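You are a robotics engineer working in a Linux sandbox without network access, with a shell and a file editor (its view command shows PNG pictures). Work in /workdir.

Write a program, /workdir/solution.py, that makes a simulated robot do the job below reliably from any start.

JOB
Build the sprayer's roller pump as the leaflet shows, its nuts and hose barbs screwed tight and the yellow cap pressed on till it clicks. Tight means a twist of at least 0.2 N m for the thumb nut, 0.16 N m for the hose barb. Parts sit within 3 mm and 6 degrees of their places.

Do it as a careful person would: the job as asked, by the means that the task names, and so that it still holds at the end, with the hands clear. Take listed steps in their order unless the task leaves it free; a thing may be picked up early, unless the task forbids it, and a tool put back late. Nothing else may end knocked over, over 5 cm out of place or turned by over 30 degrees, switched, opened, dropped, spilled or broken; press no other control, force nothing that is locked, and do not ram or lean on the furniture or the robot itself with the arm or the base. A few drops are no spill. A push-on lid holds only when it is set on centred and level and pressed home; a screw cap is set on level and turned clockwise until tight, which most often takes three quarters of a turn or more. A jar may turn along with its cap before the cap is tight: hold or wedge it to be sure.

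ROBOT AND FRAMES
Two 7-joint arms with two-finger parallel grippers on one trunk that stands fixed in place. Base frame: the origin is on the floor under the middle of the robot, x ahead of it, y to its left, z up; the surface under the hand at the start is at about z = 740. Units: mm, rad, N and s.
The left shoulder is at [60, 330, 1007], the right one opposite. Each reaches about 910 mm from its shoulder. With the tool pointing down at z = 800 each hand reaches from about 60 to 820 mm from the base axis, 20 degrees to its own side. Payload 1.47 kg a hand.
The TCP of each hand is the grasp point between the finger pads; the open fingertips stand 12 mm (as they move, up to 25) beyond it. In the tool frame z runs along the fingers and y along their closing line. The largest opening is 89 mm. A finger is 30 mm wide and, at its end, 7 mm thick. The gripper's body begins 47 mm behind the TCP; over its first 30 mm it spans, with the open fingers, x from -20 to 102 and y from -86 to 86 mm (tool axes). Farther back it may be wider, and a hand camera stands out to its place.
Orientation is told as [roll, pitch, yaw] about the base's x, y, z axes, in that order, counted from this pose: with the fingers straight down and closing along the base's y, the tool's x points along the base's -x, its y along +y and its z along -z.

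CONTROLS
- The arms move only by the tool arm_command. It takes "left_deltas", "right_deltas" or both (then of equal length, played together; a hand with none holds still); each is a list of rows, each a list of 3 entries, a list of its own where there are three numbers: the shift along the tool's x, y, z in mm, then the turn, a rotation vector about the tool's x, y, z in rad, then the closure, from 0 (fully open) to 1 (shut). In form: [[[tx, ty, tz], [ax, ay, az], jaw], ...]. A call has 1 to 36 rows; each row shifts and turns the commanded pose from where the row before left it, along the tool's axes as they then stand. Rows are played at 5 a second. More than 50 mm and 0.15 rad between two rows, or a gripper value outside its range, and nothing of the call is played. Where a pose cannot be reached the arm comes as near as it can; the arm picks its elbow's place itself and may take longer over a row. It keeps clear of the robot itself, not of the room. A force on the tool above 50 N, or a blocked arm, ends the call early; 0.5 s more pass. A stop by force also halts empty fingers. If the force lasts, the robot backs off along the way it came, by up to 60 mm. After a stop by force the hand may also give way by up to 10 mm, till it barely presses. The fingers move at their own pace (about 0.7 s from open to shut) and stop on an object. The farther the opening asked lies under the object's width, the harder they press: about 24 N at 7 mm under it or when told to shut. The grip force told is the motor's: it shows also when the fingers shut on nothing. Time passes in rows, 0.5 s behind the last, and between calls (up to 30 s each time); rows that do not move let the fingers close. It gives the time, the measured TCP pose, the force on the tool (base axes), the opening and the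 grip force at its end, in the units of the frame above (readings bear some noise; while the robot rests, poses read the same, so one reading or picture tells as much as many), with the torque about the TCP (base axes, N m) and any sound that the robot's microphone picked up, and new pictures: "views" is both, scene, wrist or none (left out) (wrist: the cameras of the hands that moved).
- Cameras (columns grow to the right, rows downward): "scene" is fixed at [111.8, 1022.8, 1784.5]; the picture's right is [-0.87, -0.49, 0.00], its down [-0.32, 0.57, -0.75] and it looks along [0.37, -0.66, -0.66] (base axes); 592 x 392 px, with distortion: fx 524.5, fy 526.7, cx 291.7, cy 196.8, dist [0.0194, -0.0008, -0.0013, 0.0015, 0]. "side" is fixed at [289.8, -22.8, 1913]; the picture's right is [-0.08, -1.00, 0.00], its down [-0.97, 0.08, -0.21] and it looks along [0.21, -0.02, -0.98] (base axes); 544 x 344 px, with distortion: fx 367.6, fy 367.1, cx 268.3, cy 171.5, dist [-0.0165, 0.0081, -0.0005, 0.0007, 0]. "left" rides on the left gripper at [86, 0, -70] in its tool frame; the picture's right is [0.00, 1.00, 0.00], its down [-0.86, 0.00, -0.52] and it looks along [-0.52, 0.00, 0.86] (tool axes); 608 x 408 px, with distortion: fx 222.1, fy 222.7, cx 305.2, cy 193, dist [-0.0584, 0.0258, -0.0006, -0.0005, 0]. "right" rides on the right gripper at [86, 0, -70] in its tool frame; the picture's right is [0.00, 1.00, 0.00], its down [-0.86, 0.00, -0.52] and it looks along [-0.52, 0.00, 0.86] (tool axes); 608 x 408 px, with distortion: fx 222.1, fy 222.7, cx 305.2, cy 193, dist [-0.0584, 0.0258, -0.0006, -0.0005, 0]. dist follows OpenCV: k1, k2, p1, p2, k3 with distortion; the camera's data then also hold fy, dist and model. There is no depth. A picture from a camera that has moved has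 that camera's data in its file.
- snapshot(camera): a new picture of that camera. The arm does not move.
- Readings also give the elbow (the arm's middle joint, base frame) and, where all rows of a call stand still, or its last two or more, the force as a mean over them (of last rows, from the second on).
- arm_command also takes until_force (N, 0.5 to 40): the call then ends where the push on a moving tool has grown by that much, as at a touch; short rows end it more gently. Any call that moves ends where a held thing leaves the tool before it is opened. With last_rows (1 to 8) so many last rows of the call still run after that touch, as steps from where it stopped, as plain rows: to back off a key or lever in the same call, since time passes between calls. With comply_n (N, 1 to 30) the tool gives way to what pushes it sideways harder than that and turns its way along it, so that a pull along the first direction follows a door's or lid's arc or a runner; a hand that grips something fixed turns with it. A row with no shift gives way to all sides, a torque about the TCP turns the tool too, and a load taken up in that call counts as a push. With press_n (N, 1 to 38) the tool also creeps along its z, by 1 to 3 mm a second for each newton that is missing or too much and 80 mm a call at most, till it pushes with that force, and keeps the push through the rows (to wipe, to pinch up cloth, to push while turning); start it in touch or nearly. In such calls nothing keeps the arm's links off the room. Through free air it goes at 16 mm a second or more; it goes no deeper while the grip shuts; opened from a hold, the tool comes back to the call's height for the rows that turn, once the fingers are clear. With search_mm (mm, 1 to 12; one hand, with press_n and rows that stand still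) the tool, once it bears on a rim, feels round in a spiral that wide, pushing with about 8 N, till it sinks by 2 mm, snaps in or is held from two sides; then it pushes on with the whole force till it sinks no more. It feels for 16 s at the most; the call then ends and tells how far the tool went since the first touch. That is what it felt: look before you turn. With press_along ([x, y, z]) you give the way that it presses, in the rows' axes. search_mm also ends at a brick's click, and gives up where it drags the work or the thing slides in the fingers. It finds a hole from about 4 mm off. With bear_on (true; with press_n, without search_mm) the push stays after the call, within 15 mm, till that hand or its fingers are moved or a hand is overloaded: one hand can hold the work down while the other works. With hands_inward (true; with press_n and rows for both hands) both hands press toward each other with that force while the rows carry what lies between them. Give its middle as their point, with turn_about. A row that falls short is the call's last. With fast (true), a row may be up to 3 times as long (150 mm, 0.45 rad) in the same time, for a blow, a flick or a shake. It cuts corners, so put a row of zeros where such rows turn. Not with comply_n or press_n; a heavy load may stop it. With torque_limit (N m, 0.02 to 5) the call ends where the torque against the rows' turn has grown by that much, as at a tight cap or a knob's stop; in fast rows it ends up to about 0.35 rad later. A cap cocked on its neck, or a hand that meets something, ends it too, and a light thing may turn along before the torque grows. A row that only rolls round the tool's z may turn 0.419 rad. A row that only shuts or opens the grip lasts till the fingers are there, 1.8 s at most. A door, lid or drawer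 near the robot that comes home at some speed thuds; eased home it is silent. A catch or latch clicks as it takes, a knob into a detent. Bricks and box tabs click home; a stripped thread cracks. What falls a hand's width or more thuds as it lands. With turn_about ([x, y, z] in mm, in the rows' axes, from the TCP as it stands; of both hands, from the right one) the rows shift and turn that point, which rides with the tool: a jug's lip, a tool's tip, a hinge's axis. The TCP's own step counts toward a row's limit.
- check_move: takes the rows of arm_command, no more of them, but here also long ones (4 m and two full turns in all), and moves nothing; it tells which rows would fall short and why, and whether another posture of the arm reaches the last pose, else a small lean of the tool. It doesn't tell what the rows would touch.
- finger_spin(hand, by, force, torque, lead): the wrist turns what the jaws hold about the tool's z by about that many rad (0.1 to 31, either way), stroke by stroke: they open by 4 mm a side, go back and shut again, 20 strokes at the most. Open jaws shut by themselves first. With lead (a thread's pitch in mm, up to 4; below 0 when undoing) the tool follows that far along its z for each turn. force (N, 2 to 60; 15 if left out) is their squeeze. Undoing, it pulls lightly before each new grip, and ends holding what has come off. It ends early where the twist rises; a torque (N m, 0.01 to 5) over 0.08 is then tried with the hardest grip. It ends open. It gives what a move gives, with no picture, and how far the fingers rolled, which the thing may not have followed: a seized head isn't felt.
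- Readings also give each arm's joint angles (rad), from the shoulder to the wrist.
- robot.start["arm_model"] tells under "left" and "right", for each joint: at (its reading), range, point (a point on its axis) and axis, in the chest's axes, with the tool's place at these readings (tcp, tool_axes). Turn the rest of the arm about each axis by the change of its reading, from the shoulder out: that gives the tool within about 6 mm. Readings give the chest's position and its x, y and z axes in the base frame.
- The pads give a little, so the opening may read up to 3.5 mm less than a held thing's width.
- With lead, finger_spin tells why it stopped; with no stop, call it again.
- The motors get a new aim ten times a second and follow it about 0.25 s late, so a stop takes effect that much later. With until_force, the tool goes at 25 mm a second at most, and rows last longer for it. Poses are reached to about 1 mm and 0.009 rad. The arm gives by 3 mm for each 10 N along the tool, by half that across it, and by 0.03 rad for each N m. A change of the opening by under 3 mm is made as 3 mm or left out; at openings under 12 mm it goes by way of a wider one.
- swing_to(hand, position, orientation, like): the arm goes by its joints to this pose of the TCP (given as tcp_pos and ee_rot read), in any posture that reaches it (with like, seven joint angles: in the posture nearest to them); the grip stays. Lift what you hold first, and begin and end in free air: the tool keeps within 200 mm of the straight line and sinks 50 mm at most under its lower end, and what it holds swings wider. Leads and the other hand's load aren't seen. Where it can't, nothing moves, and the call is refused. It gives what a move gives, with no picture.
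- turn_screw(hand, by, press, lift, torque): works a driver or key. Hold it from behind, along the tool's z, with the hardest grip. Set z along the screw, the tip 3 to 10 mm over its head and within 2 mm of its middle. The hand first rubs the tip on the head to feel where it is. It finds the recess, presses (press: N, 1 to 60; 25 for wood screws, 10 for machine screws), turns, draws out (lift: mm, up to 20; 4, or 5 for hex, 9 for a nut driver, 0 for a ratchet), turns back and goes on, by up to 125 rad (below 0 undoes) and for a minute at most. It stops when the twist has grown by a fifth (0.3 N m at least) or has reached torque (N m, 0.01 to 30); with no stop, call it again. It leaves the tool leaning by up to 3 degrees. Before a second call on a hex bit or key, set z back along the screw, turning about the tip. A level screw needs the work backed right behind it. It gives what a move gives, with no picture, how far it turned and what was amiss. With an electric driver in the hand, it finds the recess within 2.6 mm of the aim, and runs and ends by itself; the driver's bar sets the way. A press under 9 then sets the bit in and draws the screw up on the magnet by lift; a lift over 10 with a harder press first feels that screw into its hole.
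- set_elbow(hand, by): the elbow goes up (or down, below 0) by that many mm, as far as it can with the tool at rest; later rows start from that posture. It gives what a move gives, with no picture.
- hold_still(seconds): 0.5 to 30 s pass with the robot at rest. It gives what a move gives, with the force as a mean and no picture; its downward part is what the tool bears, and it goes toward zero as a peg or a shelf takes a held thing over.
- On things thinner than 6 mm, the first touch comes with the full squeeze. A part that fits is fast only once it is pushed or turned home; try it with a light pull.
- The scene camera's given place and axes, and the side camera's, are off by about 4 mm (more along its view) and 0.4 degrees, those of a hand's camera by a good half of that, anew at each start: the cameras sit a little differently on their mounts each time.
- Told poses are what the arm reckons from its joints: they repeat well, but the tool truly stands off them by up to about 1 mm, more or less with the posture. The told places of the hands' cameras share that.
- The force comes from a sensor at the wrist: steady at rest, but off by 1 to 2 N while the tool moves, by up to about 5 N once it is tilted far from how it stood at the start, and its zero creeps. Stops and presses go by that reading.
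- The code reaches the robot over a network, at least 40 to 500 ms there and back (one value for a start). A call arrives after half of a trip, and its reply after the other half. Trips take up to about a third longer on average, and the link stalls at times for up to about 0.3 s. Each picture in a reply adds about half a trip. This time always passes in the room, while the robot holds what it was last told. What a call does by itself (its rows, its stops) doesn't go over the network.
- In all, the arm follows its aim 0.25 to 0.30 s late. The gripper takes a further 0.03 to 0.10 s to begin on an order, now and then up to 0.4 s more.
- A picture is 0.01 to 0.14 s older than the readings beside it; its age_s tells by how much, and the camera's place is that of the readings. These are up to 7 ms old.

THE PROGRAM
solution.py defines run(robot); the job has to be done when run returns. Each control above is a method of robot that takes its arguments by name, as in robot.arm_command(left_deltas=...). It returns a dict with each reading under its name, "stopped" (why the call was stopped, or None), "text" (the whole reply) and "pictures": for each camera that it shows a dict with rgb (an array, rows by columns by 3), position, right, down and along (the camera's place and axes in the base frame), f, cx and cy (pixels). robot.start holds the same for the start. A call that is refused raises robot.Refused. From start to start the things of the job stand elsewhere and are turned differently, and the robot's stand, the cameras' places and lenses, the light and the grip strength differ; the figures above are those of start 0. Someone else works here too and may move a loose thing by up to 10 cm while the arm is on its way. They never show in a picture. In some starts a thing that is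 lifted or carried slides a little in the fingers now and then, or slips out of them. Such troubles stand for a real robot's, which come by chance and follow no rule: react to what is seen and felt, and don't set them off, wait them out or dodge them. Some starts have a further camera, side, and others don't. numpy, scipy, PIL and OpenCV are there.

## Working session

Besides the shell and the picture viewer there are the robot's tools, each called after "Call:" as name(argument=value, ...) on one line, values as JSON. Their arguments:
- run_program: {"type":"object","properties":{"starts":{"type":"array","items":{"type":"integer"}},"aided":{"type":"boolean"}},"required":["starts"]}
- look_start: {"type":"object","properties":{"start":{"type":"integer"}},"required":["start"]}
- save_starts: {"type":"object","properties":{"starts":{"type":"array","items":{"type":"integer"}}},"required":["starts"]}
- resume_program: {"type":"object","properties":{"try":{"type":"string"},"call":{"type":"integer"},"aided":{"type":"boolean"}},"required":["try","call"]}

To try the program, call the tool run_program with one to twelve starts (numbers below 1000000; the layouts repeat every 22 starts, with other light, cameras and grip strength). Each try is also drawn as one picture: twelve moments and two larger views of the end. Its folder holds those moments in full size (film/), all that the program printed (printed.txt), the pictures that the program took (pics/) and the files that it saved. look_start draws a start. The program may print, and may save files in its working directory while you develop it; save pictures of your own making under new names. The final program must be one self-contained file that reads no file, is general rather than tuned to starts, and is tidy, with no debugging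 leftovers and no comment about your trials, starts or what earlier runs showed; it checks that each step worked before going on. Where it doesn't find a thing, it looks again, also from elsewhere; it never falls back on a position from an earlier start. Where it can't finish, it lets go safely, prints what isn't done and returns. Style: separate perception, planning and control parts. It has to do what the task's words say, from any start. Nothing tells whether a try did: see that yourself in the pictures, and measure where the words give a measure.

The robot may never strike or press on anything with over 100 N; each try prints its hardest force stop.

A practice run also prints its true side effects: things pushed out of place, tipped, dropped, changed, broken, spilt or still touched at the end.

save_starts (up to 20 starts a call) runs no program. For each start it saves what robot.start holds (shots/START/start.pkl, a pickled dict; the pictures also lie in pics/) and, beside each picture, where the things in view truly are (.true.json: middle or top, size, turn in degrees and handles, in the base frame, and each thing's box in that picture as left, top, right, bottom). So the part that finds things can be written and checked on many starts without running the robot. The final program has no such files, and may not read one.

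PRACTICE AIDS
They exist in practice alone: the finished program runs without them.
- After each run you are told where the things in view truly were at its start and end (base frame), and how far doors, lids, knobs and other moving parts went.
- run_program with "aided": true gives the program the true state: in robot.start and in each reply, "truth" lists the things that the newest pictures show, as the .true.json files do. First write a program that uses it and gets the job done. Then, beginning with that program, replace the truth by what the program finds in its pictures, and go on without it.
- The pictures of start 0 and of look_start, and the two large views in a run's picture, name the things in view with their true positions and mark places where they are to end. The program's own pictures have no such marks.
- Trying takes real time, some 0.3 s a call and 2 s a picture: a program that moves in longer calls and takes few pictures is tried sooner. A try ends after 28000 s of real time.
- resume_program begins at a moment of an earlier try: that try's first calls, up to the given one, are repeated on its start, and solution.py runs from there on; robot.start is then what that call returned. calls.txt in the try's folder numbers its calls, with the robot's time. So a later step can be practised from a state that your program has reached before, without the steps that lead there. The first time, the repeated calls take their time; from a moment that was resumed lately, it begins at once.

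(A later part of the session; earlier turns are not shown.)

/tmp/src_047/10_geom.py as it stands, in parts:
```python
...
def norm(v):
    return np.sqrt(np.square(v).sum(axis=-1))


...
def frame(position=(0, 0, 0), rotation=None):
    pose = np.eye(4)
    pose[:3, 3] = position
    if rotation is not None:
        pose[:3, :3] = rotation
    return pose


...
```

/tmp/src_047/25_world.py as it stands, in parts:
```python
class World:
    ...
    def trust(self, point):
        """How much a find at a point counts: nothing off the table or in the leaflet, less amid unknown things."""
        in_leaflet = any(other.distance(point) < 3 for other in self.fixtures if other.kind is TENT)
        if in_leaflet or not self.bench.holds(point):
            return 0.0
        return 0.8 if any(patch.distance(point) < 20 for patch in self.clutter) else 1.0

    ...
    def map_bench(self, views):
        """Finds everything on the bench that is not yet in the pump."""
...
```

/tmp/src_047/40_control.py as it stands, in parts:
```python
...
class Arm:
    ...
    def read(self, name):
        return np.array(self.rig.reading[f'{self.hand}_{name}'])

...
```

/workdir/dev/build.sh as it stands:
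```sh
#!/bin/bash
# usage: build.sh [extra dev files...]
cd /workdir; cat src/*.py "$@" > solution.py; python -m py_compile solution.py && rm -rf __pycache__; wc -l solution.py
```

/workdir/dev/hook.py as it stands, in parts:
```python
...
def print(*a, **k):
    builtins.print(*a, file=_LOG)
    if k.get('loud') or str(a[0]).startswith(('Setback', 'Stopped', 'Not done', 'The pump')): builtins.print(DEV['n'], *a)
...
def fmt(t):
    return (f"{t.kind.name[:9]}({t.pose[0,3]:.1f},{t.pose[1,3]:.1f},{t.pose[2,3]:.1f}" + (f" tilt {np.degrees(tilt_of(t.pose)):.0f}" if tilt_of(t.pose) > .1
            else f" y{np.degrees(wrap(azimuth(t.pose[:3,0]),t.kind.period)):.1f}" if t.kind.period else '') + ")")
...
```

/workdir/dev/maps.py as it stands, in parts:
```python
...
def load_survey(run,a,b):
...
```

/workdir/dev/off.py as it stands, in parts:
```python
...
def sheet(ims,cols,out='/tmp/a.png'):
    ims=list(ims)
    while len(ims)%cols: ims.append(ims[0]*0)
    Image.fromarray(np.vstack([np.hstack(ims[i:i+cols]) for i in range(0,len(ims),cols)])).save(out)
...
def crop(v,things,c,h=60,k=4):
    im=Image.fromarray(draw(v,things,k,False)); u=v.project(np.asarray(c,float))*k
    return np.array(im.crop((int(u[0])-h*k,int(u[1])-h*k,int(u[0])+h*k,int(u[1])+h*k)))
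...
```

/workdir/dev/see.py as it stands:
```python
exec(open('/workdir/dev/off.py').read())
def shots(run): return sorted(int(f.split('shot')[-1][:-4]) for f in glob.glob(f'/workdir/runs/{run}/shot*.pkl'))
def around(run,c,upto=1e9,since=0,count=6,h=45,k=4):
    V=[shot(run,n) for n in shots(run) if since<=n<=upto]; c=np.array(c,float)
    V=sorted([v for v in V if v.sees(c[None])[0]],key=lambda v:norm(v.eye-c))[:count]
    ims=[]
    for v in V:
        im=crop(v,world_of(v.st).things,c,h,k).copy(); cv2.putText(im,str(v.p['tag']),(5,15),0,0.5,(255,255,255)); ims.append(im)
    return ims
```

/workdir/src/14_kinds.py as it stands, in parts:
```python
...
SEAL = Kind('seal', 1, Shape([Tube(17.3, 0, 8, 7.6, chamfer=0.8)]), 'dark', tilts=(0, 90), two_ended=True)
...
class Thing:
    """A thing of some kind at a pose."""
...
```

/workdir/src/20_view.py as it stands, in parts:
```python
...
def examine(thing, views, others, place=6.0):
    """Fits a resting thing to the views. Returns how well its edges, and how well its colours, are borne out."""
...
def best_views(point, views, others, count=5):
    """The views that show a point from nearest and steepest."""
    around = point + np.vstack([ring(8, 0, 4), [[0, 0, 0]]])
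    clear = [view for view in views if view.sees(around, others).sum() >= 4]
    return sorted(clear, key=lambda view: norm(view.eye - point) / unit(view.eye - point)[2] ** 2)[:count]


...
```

```bash
cd /workdir; cat src/00_head.py; cat src/30_plan.py
```

```text
"""Builds the roller pump of the leaflet with a two-armed robot.

The file has four parts: geometry (poses and the shapes of the parts), perception, planning and control.
The job itself, step by step as in the leaflet, stands at the end.
Lengths are in mm, angles in rad, forces in N; poses are 4x4 matrices in the base frame.
"""
import functools
import itertools
from dataclasses import dataclass, replace

import cv2
import numpy as np
from scipy import ndimage
from scipy.linalg import block_diag
from scipy.spatial.transform import Rotation


# ======================================================================================================================
# Planning
# ======================================================================================================================

FACINGS = np.arange(24) * np.pi / 12
HALF_FINGER = 15.3


@dataclass(frozen=True)
class Grip:
    """The stretch of a part that the fingers take: its width, its ends, and how far along it the tips go."""
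    width: float
    low: float
    high: float
    depth: float
    on_shoulder: bool = False


GRIPS = {ROTOR: Grip(15, 61.6, 111, 31, True), ROLLER: Grip(19, 0, 44, 14), PLATE: Grip(47.2, 8, 24, 14, True),
         NUT: Grip(25.4, 11, 23, 11), SEAL: Grip(34.6, 0, 8, 6.5), BEARING: Grip(35, 0, 11, 8),
         BARB: Grip(18.8, 24.6, 52, 24, True), CAP: Grip(24.4, 0, 21.5, 13.5)}


@dataclass(frozen=True)
class Thread:
    """How far a part advances in one turn, and the twist (N m) that makes it tight."""
    lead: float
    tight: float


THREADS = {NUT: Thread(1.25, 0.2), BARB: Thread(2.0, 0.16)}


@dataclass(frozen=True)
class Seat:
    """A part's place in the pump, with heights over the pump's base.

    The part's base is at height when seated, at entry when it begins to go in, and at release when the fingers have
    brought it in as far as a push can. rim is the height of what surrounds a part that sinks in.
    """
    kind: Kind
    index: int
    height: float
    entry: float
    release: float
    rim: float = 0.0

    @property
    def top(self):
        """Where fingertips come to rest on the seated part or its rim."""
        return max(self.height + self.kind.height, self.rim)

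    @property
    def press_opening(self):
        """The opening with which the fingers press on the part: astride the shaft where that comes through it."""
        return 19 if self.kind in (PLATE, SEAL, BEARING) else 0

    def pose(self, world, height=None):
        """The pose of the seated part, or of the part over its seat with its base at some height."""
        pump = world.pump.pose
        if self.kind is ROLLER:
            rotor = world.rotor.pose
            slot = heading(azimuth(rotor[:3, 0]) + 2 * np.pi * self.index / SLOTS)
            widest = BORE_RADIUS - GRIPS[ROLLER].width / 2 + slot @ pump[:3, :2] @ BORE_CENTRE
            place = rotor[:3, 3] + slot * min((SLOT_RADIUS - 0.5 + widest) / 2, SLOT_RADIUS + 0.4)
        else:
            place = apply(pump, {NUT: STUDS, BARB: PORTS}.get(self.kind, np.zeros((1, 3)))[self.index])
        return frame([*place[:2], pump[2, 3] + (height or self.height)], turn(Z * azimuth(pump[:3, 0])))


POCKET, POCKET_RIM = FACE + POCKET_FLOOR, FACE + BOSS_TOP

# The leaflet's steps, in its order.
SEATS = [Seat(kind, index, *heights) for kind, *heights in (
    (ROTOR, FLOOR - STUB, FACE - STUB, FLOOR - STUB),
    (ROLLER, FLOOR, FACE, FLOOR + GRIPS[ROLLER].depth + 2.5, FACE),
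    (PLATE, FACE, SHAFT_TOP, FACE),
    (NUT, FACE + PLATE_THICKNESS, STUD_TOP, STUD_TOP - 7),
    (SEAL, POCKET, SHAFT_TOP, POCKET_RIM, POCKET_RIM),
    (BEARING, POCKET + SEAL.height, SHAFT_TOP, POCKET_RIM - 2, POCKET_RIM),
    (BARB, PORT_TOP - THREAD_LENGTH, PORT_TOP, PORT_TOP - 5.5),
    (CAP, SHAFT_TOP - 16, SHAFT_TOP, SHAFT_TOP - 15)) for index in range(kind.count)]


@dataclass
class Grasp:
    """A way to take a part: the tool's pose, the part's width once held, its span as it lies, the opening for it."""
    tool: np.ndarray
    width: float
    span: float
    opening: float = 0.0
    cost: float = 0.0

    @property
    def neat(self):
        return self.span == self.width


@dataclass
class Plan:
    """One hand takes a part and lets go of it with the tool at release: in a seat, or else on the table."""
    hand: str
    thing: Thing
    grasp: Grasp
    release: np.ndarray
    cost: float
    seat: Seat = None

    @property
    def goal(self):
        """The part's pose when it is let go."""
        return self.release @ inverse(self.grasp.tool) @ self.thing.pose


def tool_pose(position, facing, lean=0.0):
    """The tool pointing down with its camera toward facing; a lean above 0 raises the camera."""
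    return frame(position, turn(Z * (facing + np.pi)) @ turn(Y * lean) @ TOOL_DOWN)


def upright(tool, position):
    """The tool at a position, turned the shortest way to point straight down."""
    return frame(position, turn_onto(tool[:3, 2], -Z) @ tool[:3, :3])


def nearest_to(points, thing, within):
    near = points[norm(points - thing.middle) < thing.kind.shape.reach + within]
    return float(thing.distance(near).min()) if len(near) else within


def room(tool, opening, obstacles, load=None, balls=None, enough=25.0):
    """How much nearer the gripper, its load and the arm could safely come to the table or an obstacle."""
    fingers, rest = (apply(tool, points) for points in gripper_skin(round(opening)))
    groups = [(fingers, 1.0), (rest, 5.0)]
    groups += [] if load is None else [(apply(tool, load), 1.0)]
    groups += [] if balls is None else [(balls, 60.0)]
    least = min([enough, rest[:, 2].min() - TABLE - 6] + ([] if balls is None else [balls[:, 2].min() - TABLE - 70]))
    for obstacle in obstacles:
        if norm(obstacle.middle - tool[:3, 3]) < obstacle.kind.shape.reach + 420:
            least = min(least, *(nearest_to(points, obstacle, enough + gap) - gap for points, gap in groups))
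    return least


def room_from_above(tool, opening, obstacles, balls):
    """The room that there is on the way straight down to a pose."""
    least = room(tool, opening, obstacles, balls=balls)
    for rise in (15, 35):
        if least > 0:
            least = min(least, room(shifted(tool, rise * Z), opening, obstacles))
    return least


def crowding(least_room):
    return 6 / (least_room + 1.5)


def side_grasp(thing, facing, lean, aside=0.0):
    """The fingers close across the part's axis, which lies so far aside from their middle."""
    grip, tool = GRIPS[thing.kind], tool_pose((0, 0, 0), facing, lean)
    along, across = tool[:3, 2] @ thing.axis, norm(np.cross(tool[:3, 2], thing.axis))
    place = grip.high - grip.depth if along < 0 else grip.low + grip.depth
    if grip.on_shoulder:
        back = HALF_FINGER * across if along < 0 else HALF_FINGER * (1 + along) / max(across, 0.1)
        place = max(grip.high - grip.depth, grip.low + 1 + back)
    lying = abs(thing.axis[2]) < 0.5
    if lying and along < 0:
        place = max(place, (grip.low + 1.5) * grip.on_shoulder + 1 + HALF_FINGER * across - 5 * along)
    elif lying and thing.kind.two_ended:
        place = min(place, grip.high + 5 - HALF_FINGER * across - 5 * along)
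    tip = apply(thing.pose, place * Z) + 5 * lying * tool[:3, 2]
    short = max(0.0, thing.corners[:, 2].min() + 1.5 + HALF_FINGER * abs(np.sin(lean)) - tip[2])
    if lean and not lying:
        slide = np.clip(short / np.sin(lean), -10.0, 10.0)
        tip, short = tip + slide * tool[:3, 0], short - slide * np.sin(lean)
    tool[:3, 3] = tip + short * Z - fingertip(grip.width) * tool[:3, 2] + aside * tool[:3, 0]
    return Grasp(tool, grip.width, grip.width, cost=2 * abs(lean) + abs(aside) / 9) if place < grip.high + 4 else None


def neat_grasps(thing):
    """Grasps that hold a part in a known way."""
    tilt, toward = tilt_of(thing.pose), azimuth(thing.axis)
    if np.sin(tilt) < 0.07:
        leans = np.radians((0, 12, 24, 33, 42) if tilt < 1 else (-34, -30, 0, 24, 42, 57))
        found = [side_grasp(thing, facing, lean) for facing in FACINGS for lean in leans]
    elif tilt < 0.7:
        found = [side_grasp(thing, toward + flip, sign * tilt + more)
                 for flip, sign in ((np.pi, 1), (0, -1)) for more in (0, 0.3, 0.6)]
    else:
        found = [side_grasp(thing, toward + flip, lean)
                 for flip in (0, np.pi) for lean in np.radians((-34, -30, -25, 0, 15, 30, 42))]
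    return [grasp for grasp in found if grasp]


def rough_grasp(thing, tool, share):
    """The fingers close across a lying part or on its ends, and the part swivels into line between them.

    share, from -1 to 1, tells how far off its middle they take the part.
    """
    slant, half = abs(tool[:3, 1] @ thing.axis), thing.kind.height / 2
    width, aside, slack = (GRIPS[thing.kind].width, 0, 0) if slant < 0.7 else (thing.kind.height, 10 * share, 3.5)
    spot = apply(thing.pose, (half + share * (half + 4)) * Z) + aside * np.cross(thing.axis, Z)
    tool = frame(spot + (4 - fingertip(width)) * tool[:3, 2], tool[:3, :3])
    if abs(tool[2, 0]) > 0.4:
        short = thing.corners[:, 2].min() + 0.5 - apply(tool, gripper_skin(round(width))[0])[:, 2].min()
        tool = tool @ frame(X * np.clip(max(short, 0) / tool[2, 0], -9, 9))
    skin = apply(inverse(tool) @ thing.pose, thing.kind.skin)
    between = skin[abs(skin[:, 0]) < HALF_FINGER + 2.5, 1]
    if 0.7 < slant < 0.95 or not len(between):
        return None
    tool = tool @ frame(Y * (between.min() + between.max()) / 2)
    span = np.ptp(between)
    low = min(apply(tool, gripper_skin(round(gap))[0])[:, 2].min() for gap in (width, span + 7))
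    sunk = max(0.0, thing.corners[:, 2].min() + 1.2 - low)
    tool = shifted(tool, sunk * Z)
    core = apply(inverse(tool) @ thing.pose, np.outer(np.arange(thing.kind.height), Z))
    held = np.sum((abs(core[:, 0]) < HALF_FINGER) & (core[:, 2] < fingertip(width) + slack))
    cost = 2 + 2 * np.arccos(-tool[2, 2]) + 3 * min(slant, 1 - slant) + abs(core[:, 0].mean()) / 15 + 8 / (held + 1)
    return Grasp(tool, width, span, cost=cost + abs(aside) / 10) if sunk < 3 and held > 6 else None


def awkward_grasps(thing):
    """More grasps, for a part that lies in a narrow place or far off. They only serve to move it."""
    if abs(thing.axis[2]) > 0.5:
        found = [side_grasp(thing, facing, lean, aside) for facing in np.append(FACINGS, FACINGS + np.pi / 24)
                 for lean, aside in [(0, -9), (0, 9), (0.3, -9), (0.3, 9), (0.5, 0), (0.75, 0), (0.88, 0), (1, 0)]
                 if np.sin(tilt_of(thing.pose)) < 0.07]
    else:
        tools = [tool_pose((0, 0, 0), azimuth(thing.axis) + facing, lean) @ frame(rotation=turn(X * roll))
                 for facing in FACINGS for lean in (-0.3, 0, 0.3, 0.55, 0.8, 1) for roll in (-0.33, 0, 0.33)]
        found = [rough_grasp(thing, tool, share) for tool in tools for share in np.linspace(-1, 1, 5)]
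    return [grasp for grasp in found if grasp]


def set_down(thing, grasp, righted):
    """The pose in which a part is let go, over the origin; None if the tool would lean too far for it.

    A righted part is turned about the fingers' closing line: from lying to standing, or from upside down to lying.
    """
    pointing, change = grasp.tool[:3, 2], np.eye(3)
    if righted and (not grasp.neat or abs(grasp.tool[:3, 1] @ thing.axis) > 0.5):
        return None
    if righted and thing.axis[2] < -0.7:
        change = turn_onto(thing.axis, -unit(pointing * [1, 1, 0] + 1e-6 * X))
    elif righted:
        change = turn_onto(thing.axis, -Z if thing.kind.two_ended and pointing @ thing.axis > 0 else Z)
    pose = frame(rotation=change) @ shifted(thing.pose, -thing.middle)
    pose[2, 3] += TABLE - apply(pose, thing.kind.shape.corners)[:, 2].min()
    tool = pose @ inverse(thing.pose) @ grasp.tool
    fingers, rest = (apply(tool, points)[:, 2].min() - TABLE for points in gripper_skin(round(grasp.width)))
    drop = max(0.0, 1 - fingers, 5 - rest)
    may_topple = abs(pose[2, 2]) > 0.99 and thing.kind.height > 15
    fine = tool[2, 2] < -0.4 and tool[2, 0] > -0.58 and drop < (3 if may_topple else 11)
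    return shifted(pose, drop * Z) if fine else None


class Planner:
    """Chooses hands, grasps, places and ways."""

    def __init__(self, world, arms):
        self.world, self.arms = world, arms
        self.shunned = []

    def shun(self, plan):
        """Makes other plans preferred to one that has failed."""
        self.shunned += [(plan.hand, plan.grasp.tool), (plan.hand, plan.release)]

    def nearest_hand(self, point):
        return min(self.arms, key=lambda hand: norm(point - self.arms[hand].shoulder))

    def reachable(self, hand, tools, rise):
        """For tool poses: the postures, which of them serve with room above, and what they cost."""
        tools = np.array(tools)
        angles, fine = self.arms[hand].solve(np.concatenate([tools, frame(rise * Z) @ tools]))
        angles, fine = angles[:len(tools)], fine.reshape(2, -1).all(axis=0)
        strain = 2 * np.maximum(0, 1 - angles[:, 3]) + 2 * np.maximum(0, 0.3 - angles[:, 5])
        for tried in (tool for other, tool in self.shunned if other == hand):
            strain += 1.5 * ((norm(tools[:, :3, 3] - tried[:3, 3]) < 25) & (tools[:, :3, 0] @ tried[:3, 0] > 0.9))
        return angles, fine, strain + 0.15 * abs(angles[:, 6]) + 0.2 * abs(angles[:, 4])

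    def free_grasps(self, hand, thing, grasps):
        """Those of the grasps that the hand can make, the best first."""
        if not grasps:
            return
        angles, fine, strain = self.reachable(hand, [grasp.tool for grasp in grasps], 40)
        costs = strain + [grasp.cost for grasp in grasps]
        obstacles, waiting = self.world.besides(thing), []
        for k in sorted(np.flatnonzero(fine), key=lambda k: costs[k]):
            while waiting and waiting[0].cost < costs[k] + crowding(25):
                yield waiting.pop(0)
            grasp, balls = grasps[k], self.arms[hand].balls(angles[k])[0]
            for gap, extra in ((7, 0), (3.5, 0.8)):
                opening = min(grasp.span + 2 * gap, 88)
                least = room_from_above(grasp.tool, opening, obstacles, balls)
                if least > 0:
                    waiting.append(replace(grasp, opening=opening, cost=costs[k] + extra + crowding(least)))
                if least > 4:
                    break
            waiting.sort(key=lambda free: free.cost)
        yield from waiting

    def best_release(self, hand, thing, grasp, goals, costs, gap, rise, gone=()):
        """The best of the tool poses that bring the part to one of the goals: cost and index, or None."""
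        tools = np.array(goals) @ inverse(thing.pose) @ grasp.tool
        angles, fine, strain = self.reachable(hand, tools, rise)
        costs = strain + costs + 0.1 * abs(angles[:, 6] - self.arms[hand].solve(grasp.tool)[0][0, 6])
        obstacles, best = self.world.besides(thing, *gone), None
        for k in sorted(np.flatnonzero(fine), key=lambda k: costs[k])[:60]:
            if best and best[0] < costs[k] + crowding(8):
                break
            balls = self.arms[hand].balls(angles[k])[0]
            least = room_from_above(shifted(tools[k], 3 * Z), grasp.width + 2 * gap, obstacles, balls)
            if least > 0 and (not best or costs[k] + crowding(least) < best[0]):
                best = costs[k] + crowding(least), k, tools[k]
        return best

    def seat_release(self, hand, thing, grasp, seat):
        period = thing.kind.period if thing.kind is not BARB else 0
        spins = np.arange(0, 2 * np.pi - 0.01, period) if period else FACINGS
        goals = [turned(seat.pose(self.world, seat.release), Z * spin) for spin in spins]
        rise = seat.entry - seat.release + 10
        return self.best_release(hand, thing, grasp, goals, 0, 3.5, rise, self.world.perched(seat.kind))

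    def serves(self, hand, seat):
        """Whether the hand could put a part into the seat."""
        thing = Thing(seat.kind, seat.pose(self.world))
        facing = azimuth(thing.middle - self.arms[hand].shoulder)
        return self.seat_release(hand, thing, side_grasp(thing, facing, 0), seat) is not None

    def into_seat(self, hand, thing, seats):
        """A plan that takes the part along its axis and puts it straight into one of the seats."""
        grasps = [grasp for grasp in neat_grasps(thing) if grasp.tool[:3, 2] @ thing.axis < -0.995]
        for grasp in itertools.islice(self.free_grasps(hand, thing, grasps), 5):
            for seat in seats:
                best = self.seat_release(hand, thing, grasp, seat)
                if best:
                    return Plan(hand, thing, grasp, best[2], grasp.cost + best[0], seat)
        return None

    def free_spots(self, thing, hands):
        """Places on the table, clear of everything else, that one of the hands reaches with ease; the nearest first."""
        spots = np.array([(x, y, TABLE) for x in range(320, 720, 35) for y in range(-520, 700, 35)])
        spots = spots[self.world.bench.holds(spots, 70)]
        away = np.array([norm((spots - self.arms[hand].shoulder)[:, :2]) for hand in hands])
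        spots = spots[((away > 360) & (away < 640)).any(axis=0)]
        gaps = np.min([other.distance(spots + 10 * Z) for other in self.world.besides(thing)], axis=0)
        gaps -= thing.kind.shape.reach
        detours = norm(spots - thing.middle) + 0.5 * norm(spots - self.world.pump.middle)
        costs = detours / 300 + 30 / (gaps.clip(1) + 5)
        order = [k for k in np.argsort(costs) if gaps[k] > 20]
        return spots[order], costs[order]

    def table_releases(self, hand, thing, grasp, takers, righted):
        """Plans that set a grasped part down within the takers' reach; if it will not stand there, each turned anew."""
        spots, costs = self.free_spots(thing, takers)
        near = np.flatnonzero(norm((spots - self.arms[hand].shoulder)[:, :2]) < 680)[:30:3]
        pose = set_down(thing, grasp, righted)
        if pose is None or not len(near):
            return
        goals = [frame(spots[k] * [1, 1, 0], turn(Z * yaw)) @ pose for k in near for yaw in FACINGS]
        extra = np.repeat(costs[near], len(FACINGS))
        for _ in range(1 if abs(pose[2, 2]) > 0.99 else 12):
            best = self.best_release(hand, thing, grasp, goals, extra, 6, 60)
            if not best:
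                break
            yield Plan(hand, thing, grasp, best[2], grasp.cost + best[0] + 3)
            extra[best[1] % len(FACINGS)::len(FACINGS)] += 5

    def onto_table(self, hand, thing, grasps, takers, righted):
        """Plans that take a part with one of the grasps and set it down within the takers' reach."""
        grasps = [grasp for grasp in grasps if set_down(thing, grasp, righted) is not None]
        for grasp in itertools.islice(self.free_grasps(hand, thing, grasps), 6):
            yield from self.table_releases(hand, thing, grasp, takers, righted)

    def put_away(self, hand, thing, grasp):
        """A plan that sets a held part down anywhere, or None."""
        plans = (self.table_releases(hand, thing, grasp, [hand], righted) for righted in (True, False))
        return next(itertools.chain.from_iterable(plans), None)

    def plan(self, things, seats, last_hand):
        """The next move that brings one of the parts nearer to one of the seats, or None."""
        hands = sorted(self.arms, key=lambda hand: hand != last_hand)
        served = {hand: list(itertools.islice((seat for seat in seats if self.serves(hand, seat)), 2))
                  for hand in hands}
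        takers = [hand for hand in hands if served[hand]]
        for hand in hands:
            nearest = sorted(things, key=lambda thing: norm(thing.middle - self.arms[hand].shoulder))
            plans = (self.into_seat(hand, thing, served[hand]) for thing in nearest if served[hand])
            if plan := next((plan for plan in plans if plan), None):
                return plan
        for grasps_of, thing in itertools.product((neat_grasps, awkward_grasps), things if takers else []):
            if plan := self.bring_nearer(thing, grasps_of(thing), hands, takers):
                return plan
        for thing in things if takers else []:
            if plan := self.clear_around(thing, hands):
                return plan
        return None

    def clear_around(self, thing, hands):
        """A plan that takes the nearest loose neighbour away from a part."""
        gaps = {other: other.distance(thing.middle) for other in self.world.loose if other is not thing}
        for other in sorted((other for other in gaps if gaps[other] < 90), key=gaps.get):
            if plan := self.bring_nearer(other, neat_grasps(other) + awkward_grasps(other), hands, hands):
                return plan
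        return None

    def bring_nearer(self, thing, grasps, hands, takers):
        """A plan that stands the part within the takers' reach, or else leaves it where it can be righted."""
        for righted in (True, False):
            fetchers = takers if righted and thing.axis[2] > -0.7 else hands
            plans = [next((plan for plan in self.onto_table(hand, thing, grasps, fetchers, righted)
                           if self.leads_on(plan, takers)), None) for hand in hands]
            if any(plans):
                return min(filter(None, plans), key=lambda plan: plan.cost)
        return None

    def leads_on(self, plan, takers):
        """Whether the plan leaves the part standing, or where it can be righted."""
        thing, pose = plan.thing, plan.thing.pose
        thing.rest_at(plan.goal)
        further = (plan for hand in self.arms
                   for plan in itertools.islice(self.onto_table(hand, thing, neat_grasps(thing), takers, True), 2))
        possible = thing.axis[2] > 0.99 or any(self.leads_on(plan, takers) for plan in further)
        thing.pose = pose
        return possible

    def roller_push(self, roller):
        """The hand and tool pose that set an edge of the shut fingertips across the outer half of a roller's top."""
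        outward = unit((roller.middle - self.world.rotor.middle) * [1, 1, 0])
        edge = apply(roller.pose, ROLLER.height * Z) + 4.5 * outward
        tools = [turned(tool_pose(edge - 7 * outward + fingertip(0) * Z, azimuth(outward) + side * np.pi / 2),
                        0.1 * np.cross(Z, outward), edge) for side in (-1, 1)]
        return self.easiest(tools)

    def rake(self, thing):
        """The hand and tool pose over a part that lies among the studs, and the drag that takes it out between two."""
        pump = self.world.pump.pose
        bearing = azimuth(thing.middle - pump[:3, 3])
        gate = frame(pump[:3, 3], turn(Z * (bearing - wrap(bearing - azimuth(pump[:3, 0]), np.pi / 2))))
        out, aside, _ = apply(inverse(gate), thing.middle)
        over = apply(gate, [max(out, 36), np.clip(aside, -10, 10), SHAFT_TOP + fingertip(0)])
        tools = [tool_pose(over, azimuth(gate[:3, 1]) + flip) for flip in (0, np.pi)]
        return *self.easiest(tools), gate[:3, :3] @ [max(61 - out, 5), -aside, 0]

    def easiest(self, tools):
        """The hand and the one of the tool poses that need the least strain."""
        choices = []
        for hand in self.arms:
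            _, fine, strain = self.reachable(hand, tools, 60)
            choices += [(cost, hand, tool) for cost, tool in zip(strain + 10 * ~fine, tools)]
        return min(choices, key=lambda choice: choice[0])[1:]

    def lookout(self, hand, thing, preferred=None):
        """A tool pose from which the hand's camera has the clearest view of a thing; the preferred one if it serves."""
        arm, others = self.arms[hand], self.world.besides(thing)
        points = apply(thing.pose, thing.kind.spots[0][1])
        bearing = azimuth(thing.middle - arm.shoulder)
        choices = [] if preferred is None else [preferred]
        choices += [tool_pose(thing.middle + height * Z, bearing + facing, lean)
                    for height in (110, 160) for facing in sorted(wrap(FACINGS[::2]), key=abs) for lean in (0, 0.6)]
        best = -np.inf, None
        for tool in map(arm.within_reach, choices):
            eye = apply(tool, CAMERA_IN_TOOL)
            hidden = np.any([other.hides(points, eye) for other in others], axis=0).mean()
            in_sight = unit(thing.middle - eye) @ tool[:3, :3] @ CAMERA_SIGHT > 0.88
            merit = in_sight - hidden + min(0.0, room(tool, 50, [thing, *others]))
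            if merit > 0.8:
                return tool
            best = max(best, (merit, tool), key=lambda pair: pair[0])
        return best[1]

    def way(self, hand, start, angles, goal, opening, load):
        """Poses to pass through, straight up from the start first and straight down to the goal last."""
        arm, obstacles = self.arms[hand], self.world.things
        skin = np.vstack([gripper_skin(round(opening))[0]] + ([] if load is None else [load]))
        best = -np.inf, None
        for pull, floor in itertools.product((0, 130), TABLE + np.array([65, 90, 120, 155, 200])):
            ends = [arm.within_reach(shifted(pose, max(0, floor - apply(pose, skin)[:, 2].min()) * Z))
                    for pose in (start, goal)]
            postures = list(arm.solve(ends)[0])
            if ends[0][2, 3] < start[2, 3] + 1:
                ends[0], postures[0] = start, angles
            if pull:
                middle = arm.forward(np.mean(postures, axis=0)[None])[0][0]
                ends.insert(1, shifted(middle, pull * unit((arm.shoulder - middle[:3, 3]) * [1, 1, 0])))
                posture, fine = arm.solve(ends[1])
                if not fine[0]:
                    continue
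                postures.insert(1, posture[0])
            path = np.vstack([np.linspace(a, b, 4 + int(12 * abs(b - a)[:4].max() + 3 * abs(b - a)[4:].max()))
                              for a, b in zip(postures, postures[1:])])
            tools = arm.forward(path)[0]
            rooms = [min(room(tool, opening, obstacles, load, balls), apply(tool, skin)[:, 2].min() - TABLE - 10)
                     for tool, balls in zip(tools, arm.balls(path))]
            merit = min(rooms) - min(22, rooms[0] - 2, rooms[-1] - 2) if min(rooms) > 8 else min(rooms) - 22
            if merit >= 0:
                return ends
            best = max(best, (merit, ends), key=lambda pair: pair[0])
        return best[1]
```

```bash
cd /workdir; cat src/40_control.py src/45_hands.py
```

```text
# ======================================================================================================================
# Control
# ======================================================================================================================

SIDES = {'left': 1, 'right': -1}
WIDEST = 89.0
SQUEEZE = 8.0
CREEP = 3.2
GIVE = 0.6
WRIST_END = 2.75
STILL = (np.zeros(3), np.zeros(3))


class Setback(Exception):
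    """A step did not work; the job may go on with another try."""


class Refusal(Setback):
    """The robot did not take a call, and nothing has moved."""


class Rig:
    """The robot, its two arms and its latest readings."""

    def __init__(self, robot):
        self.robot, self.reading, self.sounds = robot, robot.start, []
        chest = frame(robot.start['chest position'], np.transpose(robot.start['chest axes']))
        self.arms = {hand: Arm(self, hand, Kinematics(robot.start['arm_model'][hand], chest))
                     for hand in SIDES}

    def call(self, control, **arguments):
        try:
            reply = getattr(self.robot, control)(**arguments)
        except self.robot.Refused as refusal:
            raise Refusal(f'{control} was refused: {refusal}') from None
        self.reading = {**self.reading, **reply}
        self.sounds += [reply['heard']] if reply.get('heard') else []
        return reply


class Arm:
    """An arm with its gripper and camera. aim is the commanded pose, from which the next rows count."""

    def __init__(self, rig, hand, kinematics):
        self.rig, self.hand, self.kinematics = rig, hand, kinematics
        self.camera = Camera(rig.reading['pictures'][hand], self.tool)
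        self.aim, self.opening = self.tool, WIDEST

    def read(self, name):
        return np.array(self.rig.reading[f'{self.hand}_{name}'])

    @property
    def tool(self):
        return frame(self.read('tcp_pos'), Rotation.from_euler('xyz', self.read('ee_rot')).as_matrix() @ TOOL_DOWN)

    @property
    def width(self):
        return float(self.read('width'))

    @property
    def tip_height(self):
        return self.tool[2, 3] - fingertip(self.width)

    def view(self, reply):
        return View(reply['pictures'][self.hand], self.camera, self.tool, self.width)

    def look(self):
        return self.view(self.rig.call('snapshot', camera=self.hand))

    def play(self, steps, **options):
        """Plays shifts and turns that are given in base axes. Returns the reply."""
        rows, aim = [], self.aim
        for shift, spin in steps:
            rows.append([(shift @ aim[:3, :3]).tolist(), (spin @ aim[:3, :3]).tolist(), 1 - self.opening / WIDEST])
            aim = shifted(turned(aim, spin), shift)
        reply = self.rig.call('arm_command', **{f'{self.hand}_deltas': rows}, **options)
        if reply['stopped']:
            aim = self.tool
        elif 'press_n' in options:
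            aim = shifted(self.tool, -GIVE * options['press_n'] * Z)
        self.aim = aim
        return reply

    def correct_aim(self):
        """In free air the tool stands at its aim, but for a little scatter."""
        shift, spin = offset(self.aim, self.tool)
        share = 1.0 if norm(shift) > 1.4 or norm(spin) > 0.02 else 0.2
        self.aim = shifted(turned(self.aim, share * spin), share * shift)

    def head_for(self, goal, step, **options):
        """Moves the tool along a straight line. Returns the reply."""
        shift, spin = offset(self.aim, goal)
        count = int(np.clip(np.ceil(max(norm(shift) / step, norm(spin) / 0.12)), 1, 35))
        return self.play([(shift / count, spin / count)] * count + [STILL], **options)

    def check_arrival(self, goal, reply):
        if reply['stopped'] or norm(goal[:3, 3] - self.tool[:3, 3]) > 8:
            raise Setback(f"the {self.hand} arm did not get there: {reply['stopped'] or 'it fell short'}")

    def move(self, goal, step=25.0):
        reply = self.head_for(goal, step)
        self.correct_aim()
        self.check_arrival(goal, reply)

    def rise(self, height, step=15.0):
        """Goes straight up by that much, or as far as the arm reaches."""
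        goals = [shifted(self.tool, part * Z) for part in np.linspace(height, min(height, 10), 9)]
        fine = self.kinematics.solve(goals)[1]
        self.move(goals[int(fine.argmax()) if fine.any() else -1], step)

    def swing(self, goal, posture=None, halvings=2):
        """Goes to a pose by the joints.

        It goes by halves if the robot finds no way, and on a wide arc, where the robot might choose a way of its own.
        """
        posture = self.kinematics.solve(goal)[0][0] if posture is None else posture
        halfway = (self.read('joint angles') + posture) / 2
        middle = self.kinematics.forward(halfway[None])[0][0]
        if not halvings or norm((middle - (self.tool + goal) / 2)[:3, 3]) < 100:
            try:
                return self.swing_directly(goal, posture)
            except Refusal:
                if not halvings:
                    raise
        self.swing(middle, halfway, halvings - 1)
        return self.swing(goal, posture, halvings - 1)

    def swing_directly(self, goal, posture):
        orientation = Rotation.from_matrix(goal[:3, :3] @ TOOL_DOWN).as_euler('xyz')
        reply = self.rig.call('swing_to', hand=self.hand, position=goal[:3, 3].tolist(),
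                              orientation=orientation.tolist(), like=posture.tolist())
        if reply['stopped']:
            self.play([STILL] * 2)
        self.aim = self.tool if reply['stopped'] else goal
        self.check_arrival(goal, reply)

    def feel(self, goal, force=4.0, step=4.0):
        """Moves toward the goal until the tool touches something. Returns how far short of the goal it stopped."""
        way = unit(goal[:3, 3] - self.tool[:3, 3])
        self.head_for(goal, step, until_force=force)
        return float(way @ (goal[:3, 3] - self.tool[:3, 3]))

    def bear_down(self, steps, force, **options):
        """Plays steps while the tool creeps straight down until it pushes with the force."""
        return self.play(steps, press_n=force, press_along=(-Z @ self.aim[:3, :3]).tolist(), **options)

    def press(self, distance, force):
        """Presses down, giving way sideways, for as long as it takes to go that far and bear on."""
        self.bear_down([STILL] * min(36, int(max(distance, 0) / CREEP) + 5), force, comply_n=1.5)

    def feel_round(self, force):
        """Seeks the hole on whose rim the held part bears."""
        self.bear_down([STILL] * 2, force, search_mm=4)

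    def wiggle(self, force):
        """Turns a little to and fro while pressing on."""
        self.bear_down([(np.zeros(3), way * 0.015 * Z) for way in [1] * 4 + [-1] * 8 + [1] * 4], force, comply_n=1.5)

    def rake(self, drag, force):
        """Presses down and drags slowly sideways."""
        self.bear_down([STILL] * 6 + [(drag / 24, np.zeros(3))] * 24 + [STILL] * 3, force)

    def wring(self, drag, force):
        """Presses down, drags sideways, and twists to and fro there."""
        twists = [(np.zeros(3), way * 0.08 * Z) for way in (1, 1, -1, -1, -1, -1, 1, 1)]
        self.bear_down([STILL] * 6, force)
        self.bear_down([(drag / 3, np.zeros(3))] * 3 + twists * 4, force)

    def open_to(self, opening):
        self.opening = float(np.clip(opening, 0, WIDEST))
        self.play([STILL])

    def grip(self, width):
        self.open_to(width - SQUEEZE)

    def holds(self, width):
        return -4.5 < self.width - width < 2

    def roll(self, angle, step=0.41, lead=0.0, **options):
        """Turns the tool about its z, clockwise if above 0, and follows a thread. Returns the reply."""
        count = int(np.clip(np.ceil(abs(angle) / step), 1, 36))
        spin = self.aim[:3, 2] * angle / count
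        return self.play([(spin * lead / (2 * np.pi), spin)] * count, **options)

    def wrist_room(self, way):
        """How far the wrist lets the tool turn clockwise (way 1) or anticlockwise (way -1)."""
        sense = np.sign(self.kinematics.axes[6] @ self.kinematics.tool[:3, 2])
        return WRIST_END - way * sense * self.read('joint angles')[6]

    @property
    def twist(self):
        """The torque with which the tool turns something clockwise."""
        return float(-self.read('wrist_torque') @ self.tool[:3, 2])


@dataclass
class Hold:
    """A part in the fingers: its pose in the tool frame, its width between them, and where the tool took it."""
    thing: Thing
    in_tool: np.ndarray
    width: float
    taken_at: np.ndarray

    def follow(self, tool):
        self.thing.pose = tool @ self.in_tool
        return self.thing

    def tool_for(self, pose):
        return pose @ inverse(self.in_tool)

    def seen(self, view, others, across, along, pitch):
        """The part as a view shows it, given how far it may have slid and tipped; and the share of edges borne out."""
        thing, axes = Thing(self.thing.kind, view.tool @ self.in_tool), block_diag(*[view.tool[:3, :3]] * 2)
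        spread = axes @ np.diag([across, 0.3, along, 0.005, pitch, 0.03]) ** 2 @ axes.T
        return thing, fit([thing], spread, [view], others)


class Hands:
    """Moves the arms about the bench, one at work and the other parked, and takes and leaves parts."""

    def __init__(self, rig, world, planner):
        self.rig, self.world, self.planner = rig, world, planner
        self.arm, self.hold = rig.arms['left'], None

    def park(self):
        side = SIDES[self.arm.hand]
        self.travel(tool_pose([330, side * 480, 1020], np.pi + side * (np.pi / 2 + 0.5)))

    def use(self, hand):
        if self.arm.hand != hand:
            self.park()
            self.arm = self.rig.arms[hand]
        return self.arm

    def travel(self, goal):
        """Takes the tool to a pose, or as near as it reaches, over everything in between."""
        arm = self.arm
        goal = arm.kinematics.within_reach(goal)
        load = apply(self.hold.in_tool, self.hold.thing.kind.shape.corners) if self.hold else None
        first, *poses = self.planner.way(arm.hand, arm.tool, arm.read('joint angles'), goal, arm.width, load)
        if norm(first[:3, 3] - arm.tool[:3, 3]) > 1:
            arm.move(first)
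        for pose in poses:
            arm.swing(pose)
        if norm(goal[:3, 3] - arm.tool[:3, 3]) > 2:
            arm.move(goal)
        self.check_grip()

    def check_grip(self):
        if self.hold and not self.arm.holds(self.hold.width):
            raise Setback(f'the {self.hold.thing.kind.name} has left the fingers')

    def check_hold(self, view):
        """Corrects the held part's place in the fingers from a view. It may have slid or, if heavy, tipped a little."""
        hold = self.hold
        self.check_grip()
        thing, edges = hold.seen(view, self.world.things, 3.0, 5.0, 0.1)
        middle = apply(hold.in_tool, thing.kind.shape.middle)
        shift, sight = apply(inverse(view.tool), thing.middle) - middle, middle - CAMERA_IN_TOOL
        slide = shift[2] - shift[0] * sight[2] / sight[0]
        pitch = offset(hold.in_tool, inverse(view.tool) @ thing.pose)[1][1]
        if thing.kind.shape.reach > 50 and abs(pitch) > 0.025 and edges > 0.5:
            hold.in_tool = inverse(view.tool) @ thing.pose
        elif edges < 0.35 or abs(pitch) > 0.2 or abs(slide) > max(4.0, GRIPS[thing.kind].depth / 2):
            raise Setback(f'the {thing.kind.name} has shifted in the fingers')
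        elif slide > 2:
            hold.in_tool = shifted(hold.in_tool, slide * Z)
        hold.in_tool = inverse(view.tool) @ hold.seen(view, self.world.things, 1.0, 0.2, 0.005)[0].pose

    def pick(self, plan):
        """Takes a part up. Returns False, without touching it, if it turns out to rest otherwise than planned for."""
        arm, thing, grasp = self.use(plan.hand), plan.thing, plan.grasp
        from_middle, hover = grasp.tool[:3, 3] - thing.middle, shifted(grasp.tool, 60 * Z)
        self.travel(self.planner.lookout(arm.hand, thing, hover))
        arm.open_to(grasp.opening)
        facing = thing.axis
        if not self.world.confirm(thing, [arm.look()]):
            self.world.loose.remove(thing)
            raise Setback(f'the {thing.kind.name} is not where it was')
        if abs(facing[2] - thing.axis[2]) > 0.2 or facing @ thing.axis < 0:
            return False
        swivel = turn_onto(facing, thing.axis) if abs(facing[2]) < 0.95 else np.eye(3)
        goal = frame(thing.middle + swivel @ from_middle, swivel @ grasp.tool[:3, :3])
        if norm(offset(arm.tool, hover)[1]) > 0.1 or arm.tool[2, 3] > hover[2, 3] + 10:
            self.travel(shifted(goal, 60 * Z))
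        tips = apply(goal, gripper_skin(round(grasp.opening))[0])[:, 2].min()
        arm.move(shifted(goal, (thing.corners[:, 2].max() + 8 - tips) * Z))
        if arm.feel(goal, step=5) > 2:
            self.world.loose.remove(thing)
            raise Setback(f'the fingers touched something by the {thing.kind.name}')
        arm.grip(grasp.width)
        self.world.loose.remove(thing)
        if not grasp.width - 4.5 < arm.width < grasp.span + 2:
            arm.open_to(grasp.opening)
            raise Setback(f'the fingers missed the {thing.kind.name}')
        closing = arm.tool[:3, 1]
        centred = shifted(thing.pose, closing * (closing @ (arm.tool[:3, 3] - thing.middle)))
        self.hold = Hold(thing, inverse(arm.tool) @ centred, grasp.width if grasp.neat else arm.width + 1, arm.tool)
        arm.rise(30, 10)
        self.check_grip()
        return True

    def set_down(self, release):
        """Sets the held part on the table, with the tool at release or where the part touches before."""
        arm, hold = self.arm, self.hold
        self.travel(shifted(release, 55 * Z))
        short = arm.feel(shifted(release, -3 * Z), 3, 2.5)
        self.check_grip()
        if short > 18:
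            raise Setback(f'something is in the way of the {hold.thing.kind.name}')
        self.let_go(6)
        hold.thing.rest_at(release @ hold.in_tool)
        self.world.loose.append(hold.thing)
        arm.rise(50)

    def let_go(self, gap):
        self.arm.open_to(self.hold.width + 2 * gap)
        self.hold = None

    def withdraw(self, put_back):
        """After a setback: goes up out of whatever the tool is in; what it still holds is set down, or put back."""
        arm = self.arm
        if self.hold and not arm.holds(self.hold.width):
            self.let_go(3.5)
        if not self.hold and arm.width > arm.opening + 4:
            arm.open_to(arm.width + 7)
        if arm.tip_height < TABLE + SHAFT_TOP:
            arm.rise(55, 8)
        if self.hold:
            grasp = Grasp(arm.tool, self.hold.width, self.hold.width)
            plan = None if put_back else self.planner.put_away(arm.hand, self.hold.follow(arm.tool), grasp)
            if plan:
                self.planner.shun(plan)
            self.set_down(plan.release if plan else self.hold.taken_at)

    def stand_clear(self):
        """Sets down what is still held right where it is, and parks."""
        arm = self.arm
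        if self.hold:
            arm.feel(shifted(arm.tool, (TABLE - arm.tip_height) * Z))
            self.let_go(6)
            arm.rise(60)
        self.park()
```

```bash
cd /workdir; sleep 420; tail -n +12 /tmp/maps_new.txt | cut -c1-220; pgrep -f maps.py | wc -l
```

```text
32_start143 0 29s e0.8    
32_start144 0 29s e0.7    
32_start146 0 26s e1.1   ('unused', ['bearin[0.90](465.5,233.0,739.8)']) 
32_start148 0 96s e1.3 {'seal': 1}   ['seal true [725. 176. 744.] 0 got None']
32_start149 0 38s e0.9    
32_start150 0 34s e0.8    
36_start160 0 21s e2.1    ['thumb nut true [ 596. -215.  751.] 0 got thumb (593.3,-216.2,741.5)', 'thumb nut true [690. -10. 751.] 0 got thumb (686.8,-11.3,740.5)']
36_start161 0 22s e0.9    
36_start162 0 63s e0.8  ['bearin[1.14](809.0,580.4,739.7)'] ('unused', ['bearin[0.98](515.0,465.3,740.0)']) 
36_start163 0 78s e2.2    ['roller true [ 668. -237.  762.] 0 got roller(664.5,-236.8,740.2)', 'roller true [ 766. -253.  762.] 0 got roller(762.4,-254.7,740.3)', 'roller true [ 612. -376.  762.] 0 got roller(608.1,-376.
36_start164 0 127s e1.5 {'seal': 1}  ('unused', ['seal[0.98](890.5,258.1,740.0)']) ['seal true [891. 258. 744.] 0 got None']
36_start165 0 21s e1.1    
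36_start166 0 31s e0.6    
36_start167 0 27s e0.9    
40_start146 0 19s e1.0    
40_start168 0 15s e0.8   ('unused', ['bearin[0.90](465.0,232.7,739.9)']) 
40_start169 0 17s e1.0   ('unused', ['hose b[0.98](567.6,-107.5,748.0 y-17.5)']) 
3
```

```bash
cd /workdir; grep -h "# map" runs/032_start148/log.txt runs/033_start148/log.txt runs/036_start164/log.txt | sed 's/.*hose barb/hose barb/' | cut -c1-200; cat > /tmp/one.py <<'E'
exec(open('/workdir/dev/maps.py').read().split("if __name__")[0])
V,w,T=load_survey('032_start148',0,45); w.map_bench(V); c=np.array([725,176,744.])
print([fmt(t) for t in w.things if norm(t.middle-c)<90],[fmt(t) for t in w.doubtful],w.trust(c))
B=best_views(c,V,w.things); th=Thing(SEAL,frame(c-4*Z)); print(len(B),examine(th,B,w.things))
sheet([crop(v,[],c,30,4) for v in best_views(c,V,[],6)],6)
E
python /tmp/one.py
```

```text
hose barb(684.2,87.7,756.4 tilt 97)'] lack {'seal': 1}
hose barb(684.3,87.6,756.5 tilt 98)'] lack {'roller': 1}
hose barb(684.3,87.6,756.1 tilt 97)'] lack {'roller': 2}
hose barb(684.2,87.7,756.2 tilt 97)'] lack {'seal': 1}
hose barb(684.3,87.5,756.5 tilt 98)'] lack {}
hose barb(684.3,87.8,756.3 tilt 97)'] lack {}
hose barb(712.6,-26.0,756.5 tilt 98)'] lack {'seal': 1}
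hose barb(712.5,-25.6,757.4 tilt 98)'] lack {}
hose barb(712.0,-25.5,756.4 tilt 97)'] lack {'roller': 1}
hose barb(712.0,-25.7,756.5 tilt 97)'] lack {'roller': 2, 'seal': 1}
hose barb(712.7,-25.6,756.8 tilt 97)'] lack {'roller': 1}
hose barb(712.6,-26.0,756.3 tilt 98)'] lack {}
hose barb(613.4,-252.8,756.6 tilt 97)'] lack {'roller': 1, 'seal': 1}
hose barb(712.4,-25.7,756.2 tilt 97)'] lack {'roller': 1}
hose barb(712.5,-25.7,756.5 tilt 97)'] lack {'roller': 1}
hose barb(613.2,-253.0,756.8 tilt 97)'] lack {'roller': 1, 'seal': 1}
hose barb(712.4,-25.6,756.7 tilt 97)'] lack {'roller': 1}
hose barb(712.9,-26.0,756.5 tilt 97)'] lack {'roller': 1}Traceback (most recent call last):
  File "/tmp/one.py", line 2, in <module>
    V,w,T=load_survey('032_start148',0,45); w.map_bench(V); c=np.array([725,176,744.])
          ~~~~~~~~~~~^^^^^^^^^^^^^^^^^^^^^
  File "<string>", line 15, in load_survey
FileNotFoundError: [Errno 2] No such file or directory: '/workdir/runs/032_start148/state45.pkl'
```

View /tmp/a.png

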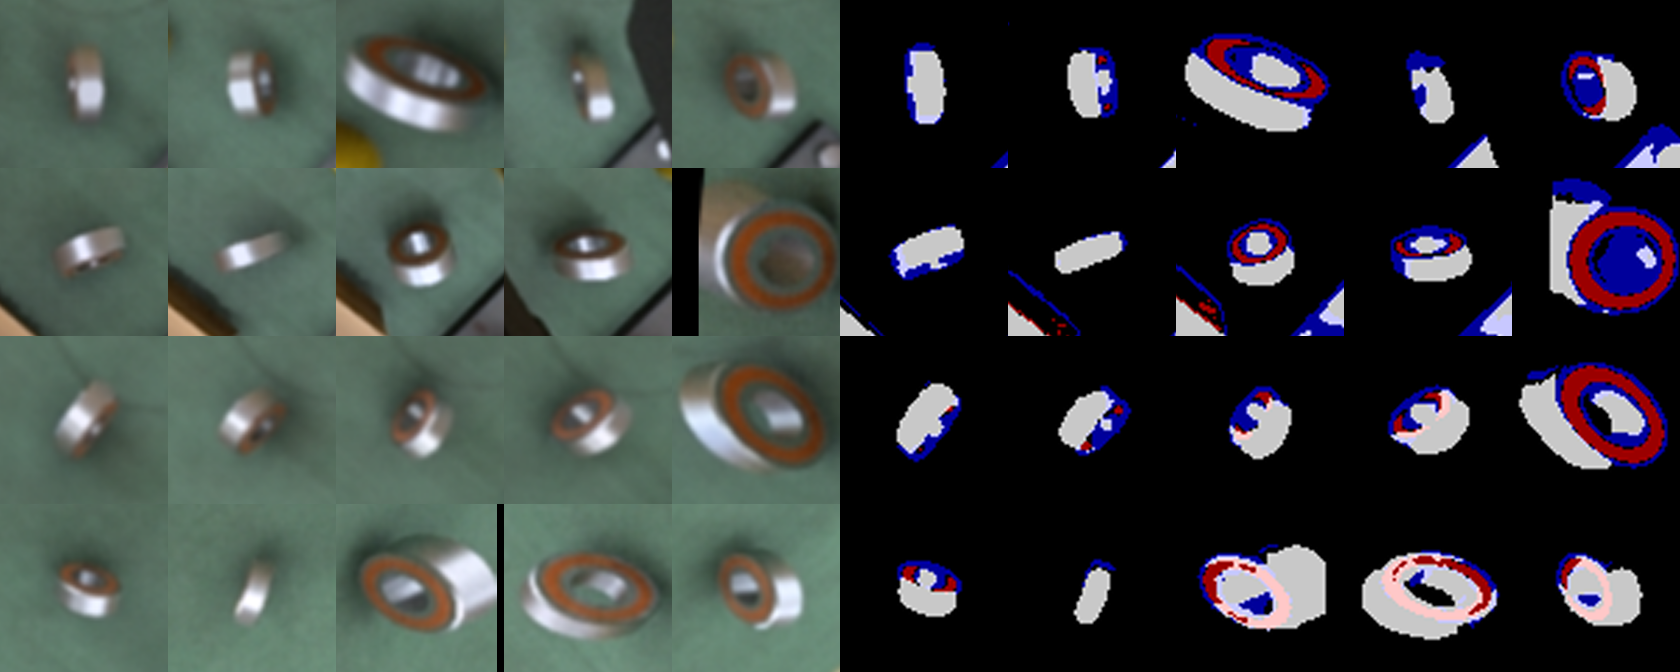

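```bash
cd /workdir; while pgrep -f maps.py >/dev/null; do sleep 5; done; tail -n +29 /tmp/maps_new.txt | cut -c1-200; cp -r src /tmp/src_050; dev/build.sh; awk 'length>120' solution.py; grep -n "open(\|pickle\|truth\|DEV\|import " solution.py; python -m pyflakes solution.py 2>&1 | head; cp solution.py /tmp/final_B.py
```

```text
40_start170 0 92s e1.0 {'seal': 1}  ('unused', ['seal[0.98](725.1,176.3,740.0)', 'seal[0.90](679.2,110.2,765.2 tilt 90)']) ['seal true [725. 176. 744.] 0 got None']
40_start171 0 31s e0.7    
40_start172 0 28s e0.9   ('unused', ['bearin[0.94](483.1,74.4,738.9)', 'seal[0.98](561.8,66.0,765.3 tilt 90)']) 
40_start173 0 27s e1.2    ['thumb nut true [ 441. -226.  751.] 0 got thumb (443.9,-226.7,741.1)']
40_start174 0 25s e0.9    
40_start175 0 26s e0.7    
40_start205 0 27s e0.8   ('unused', ['seal[0.98](696.1,-75.8,757.3 tilt 90)']) 
40_start206 0 29s e0.9    
40_start232 0 28s e0.6    
43_start308 0 28s e0.9    
43_start311 0 27s e0.8    
43_start326 0 37s e0.9    
43_start327 0 37s e0.9    
43_start328 0 26s e0.9    
43_start329 0 27s e0.7    
43_start330 0 25s e0.9    
43_start333 0 23s e1.1    
43_start336 0 20s e1.1    
43_start338 0 63s e1.0  ['bearin[1.04](807.8,578.2,739.8)']  
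43_start340 0 114s e0.9 {'seal': 1}  ('unused', ['seal[0.98](890.6,257.2,740.0)']) ['seal true [891. 258. 744.] 0 got None']
43_start344 0 28s e0.9    

real	25m36.270s
user	36m9.649s
sys	0m2.240s
2342 solution.py
7:import functools
8:import itertools
9:from dataclasses import dataclass, replace
11:import cv2
12:import numpy as np
13:from scipy import ndimage
14:from scipy.linalg import block_diag
15:from scipy.spatial.transform import Rotation
python3.13: No module named pyflakes
```

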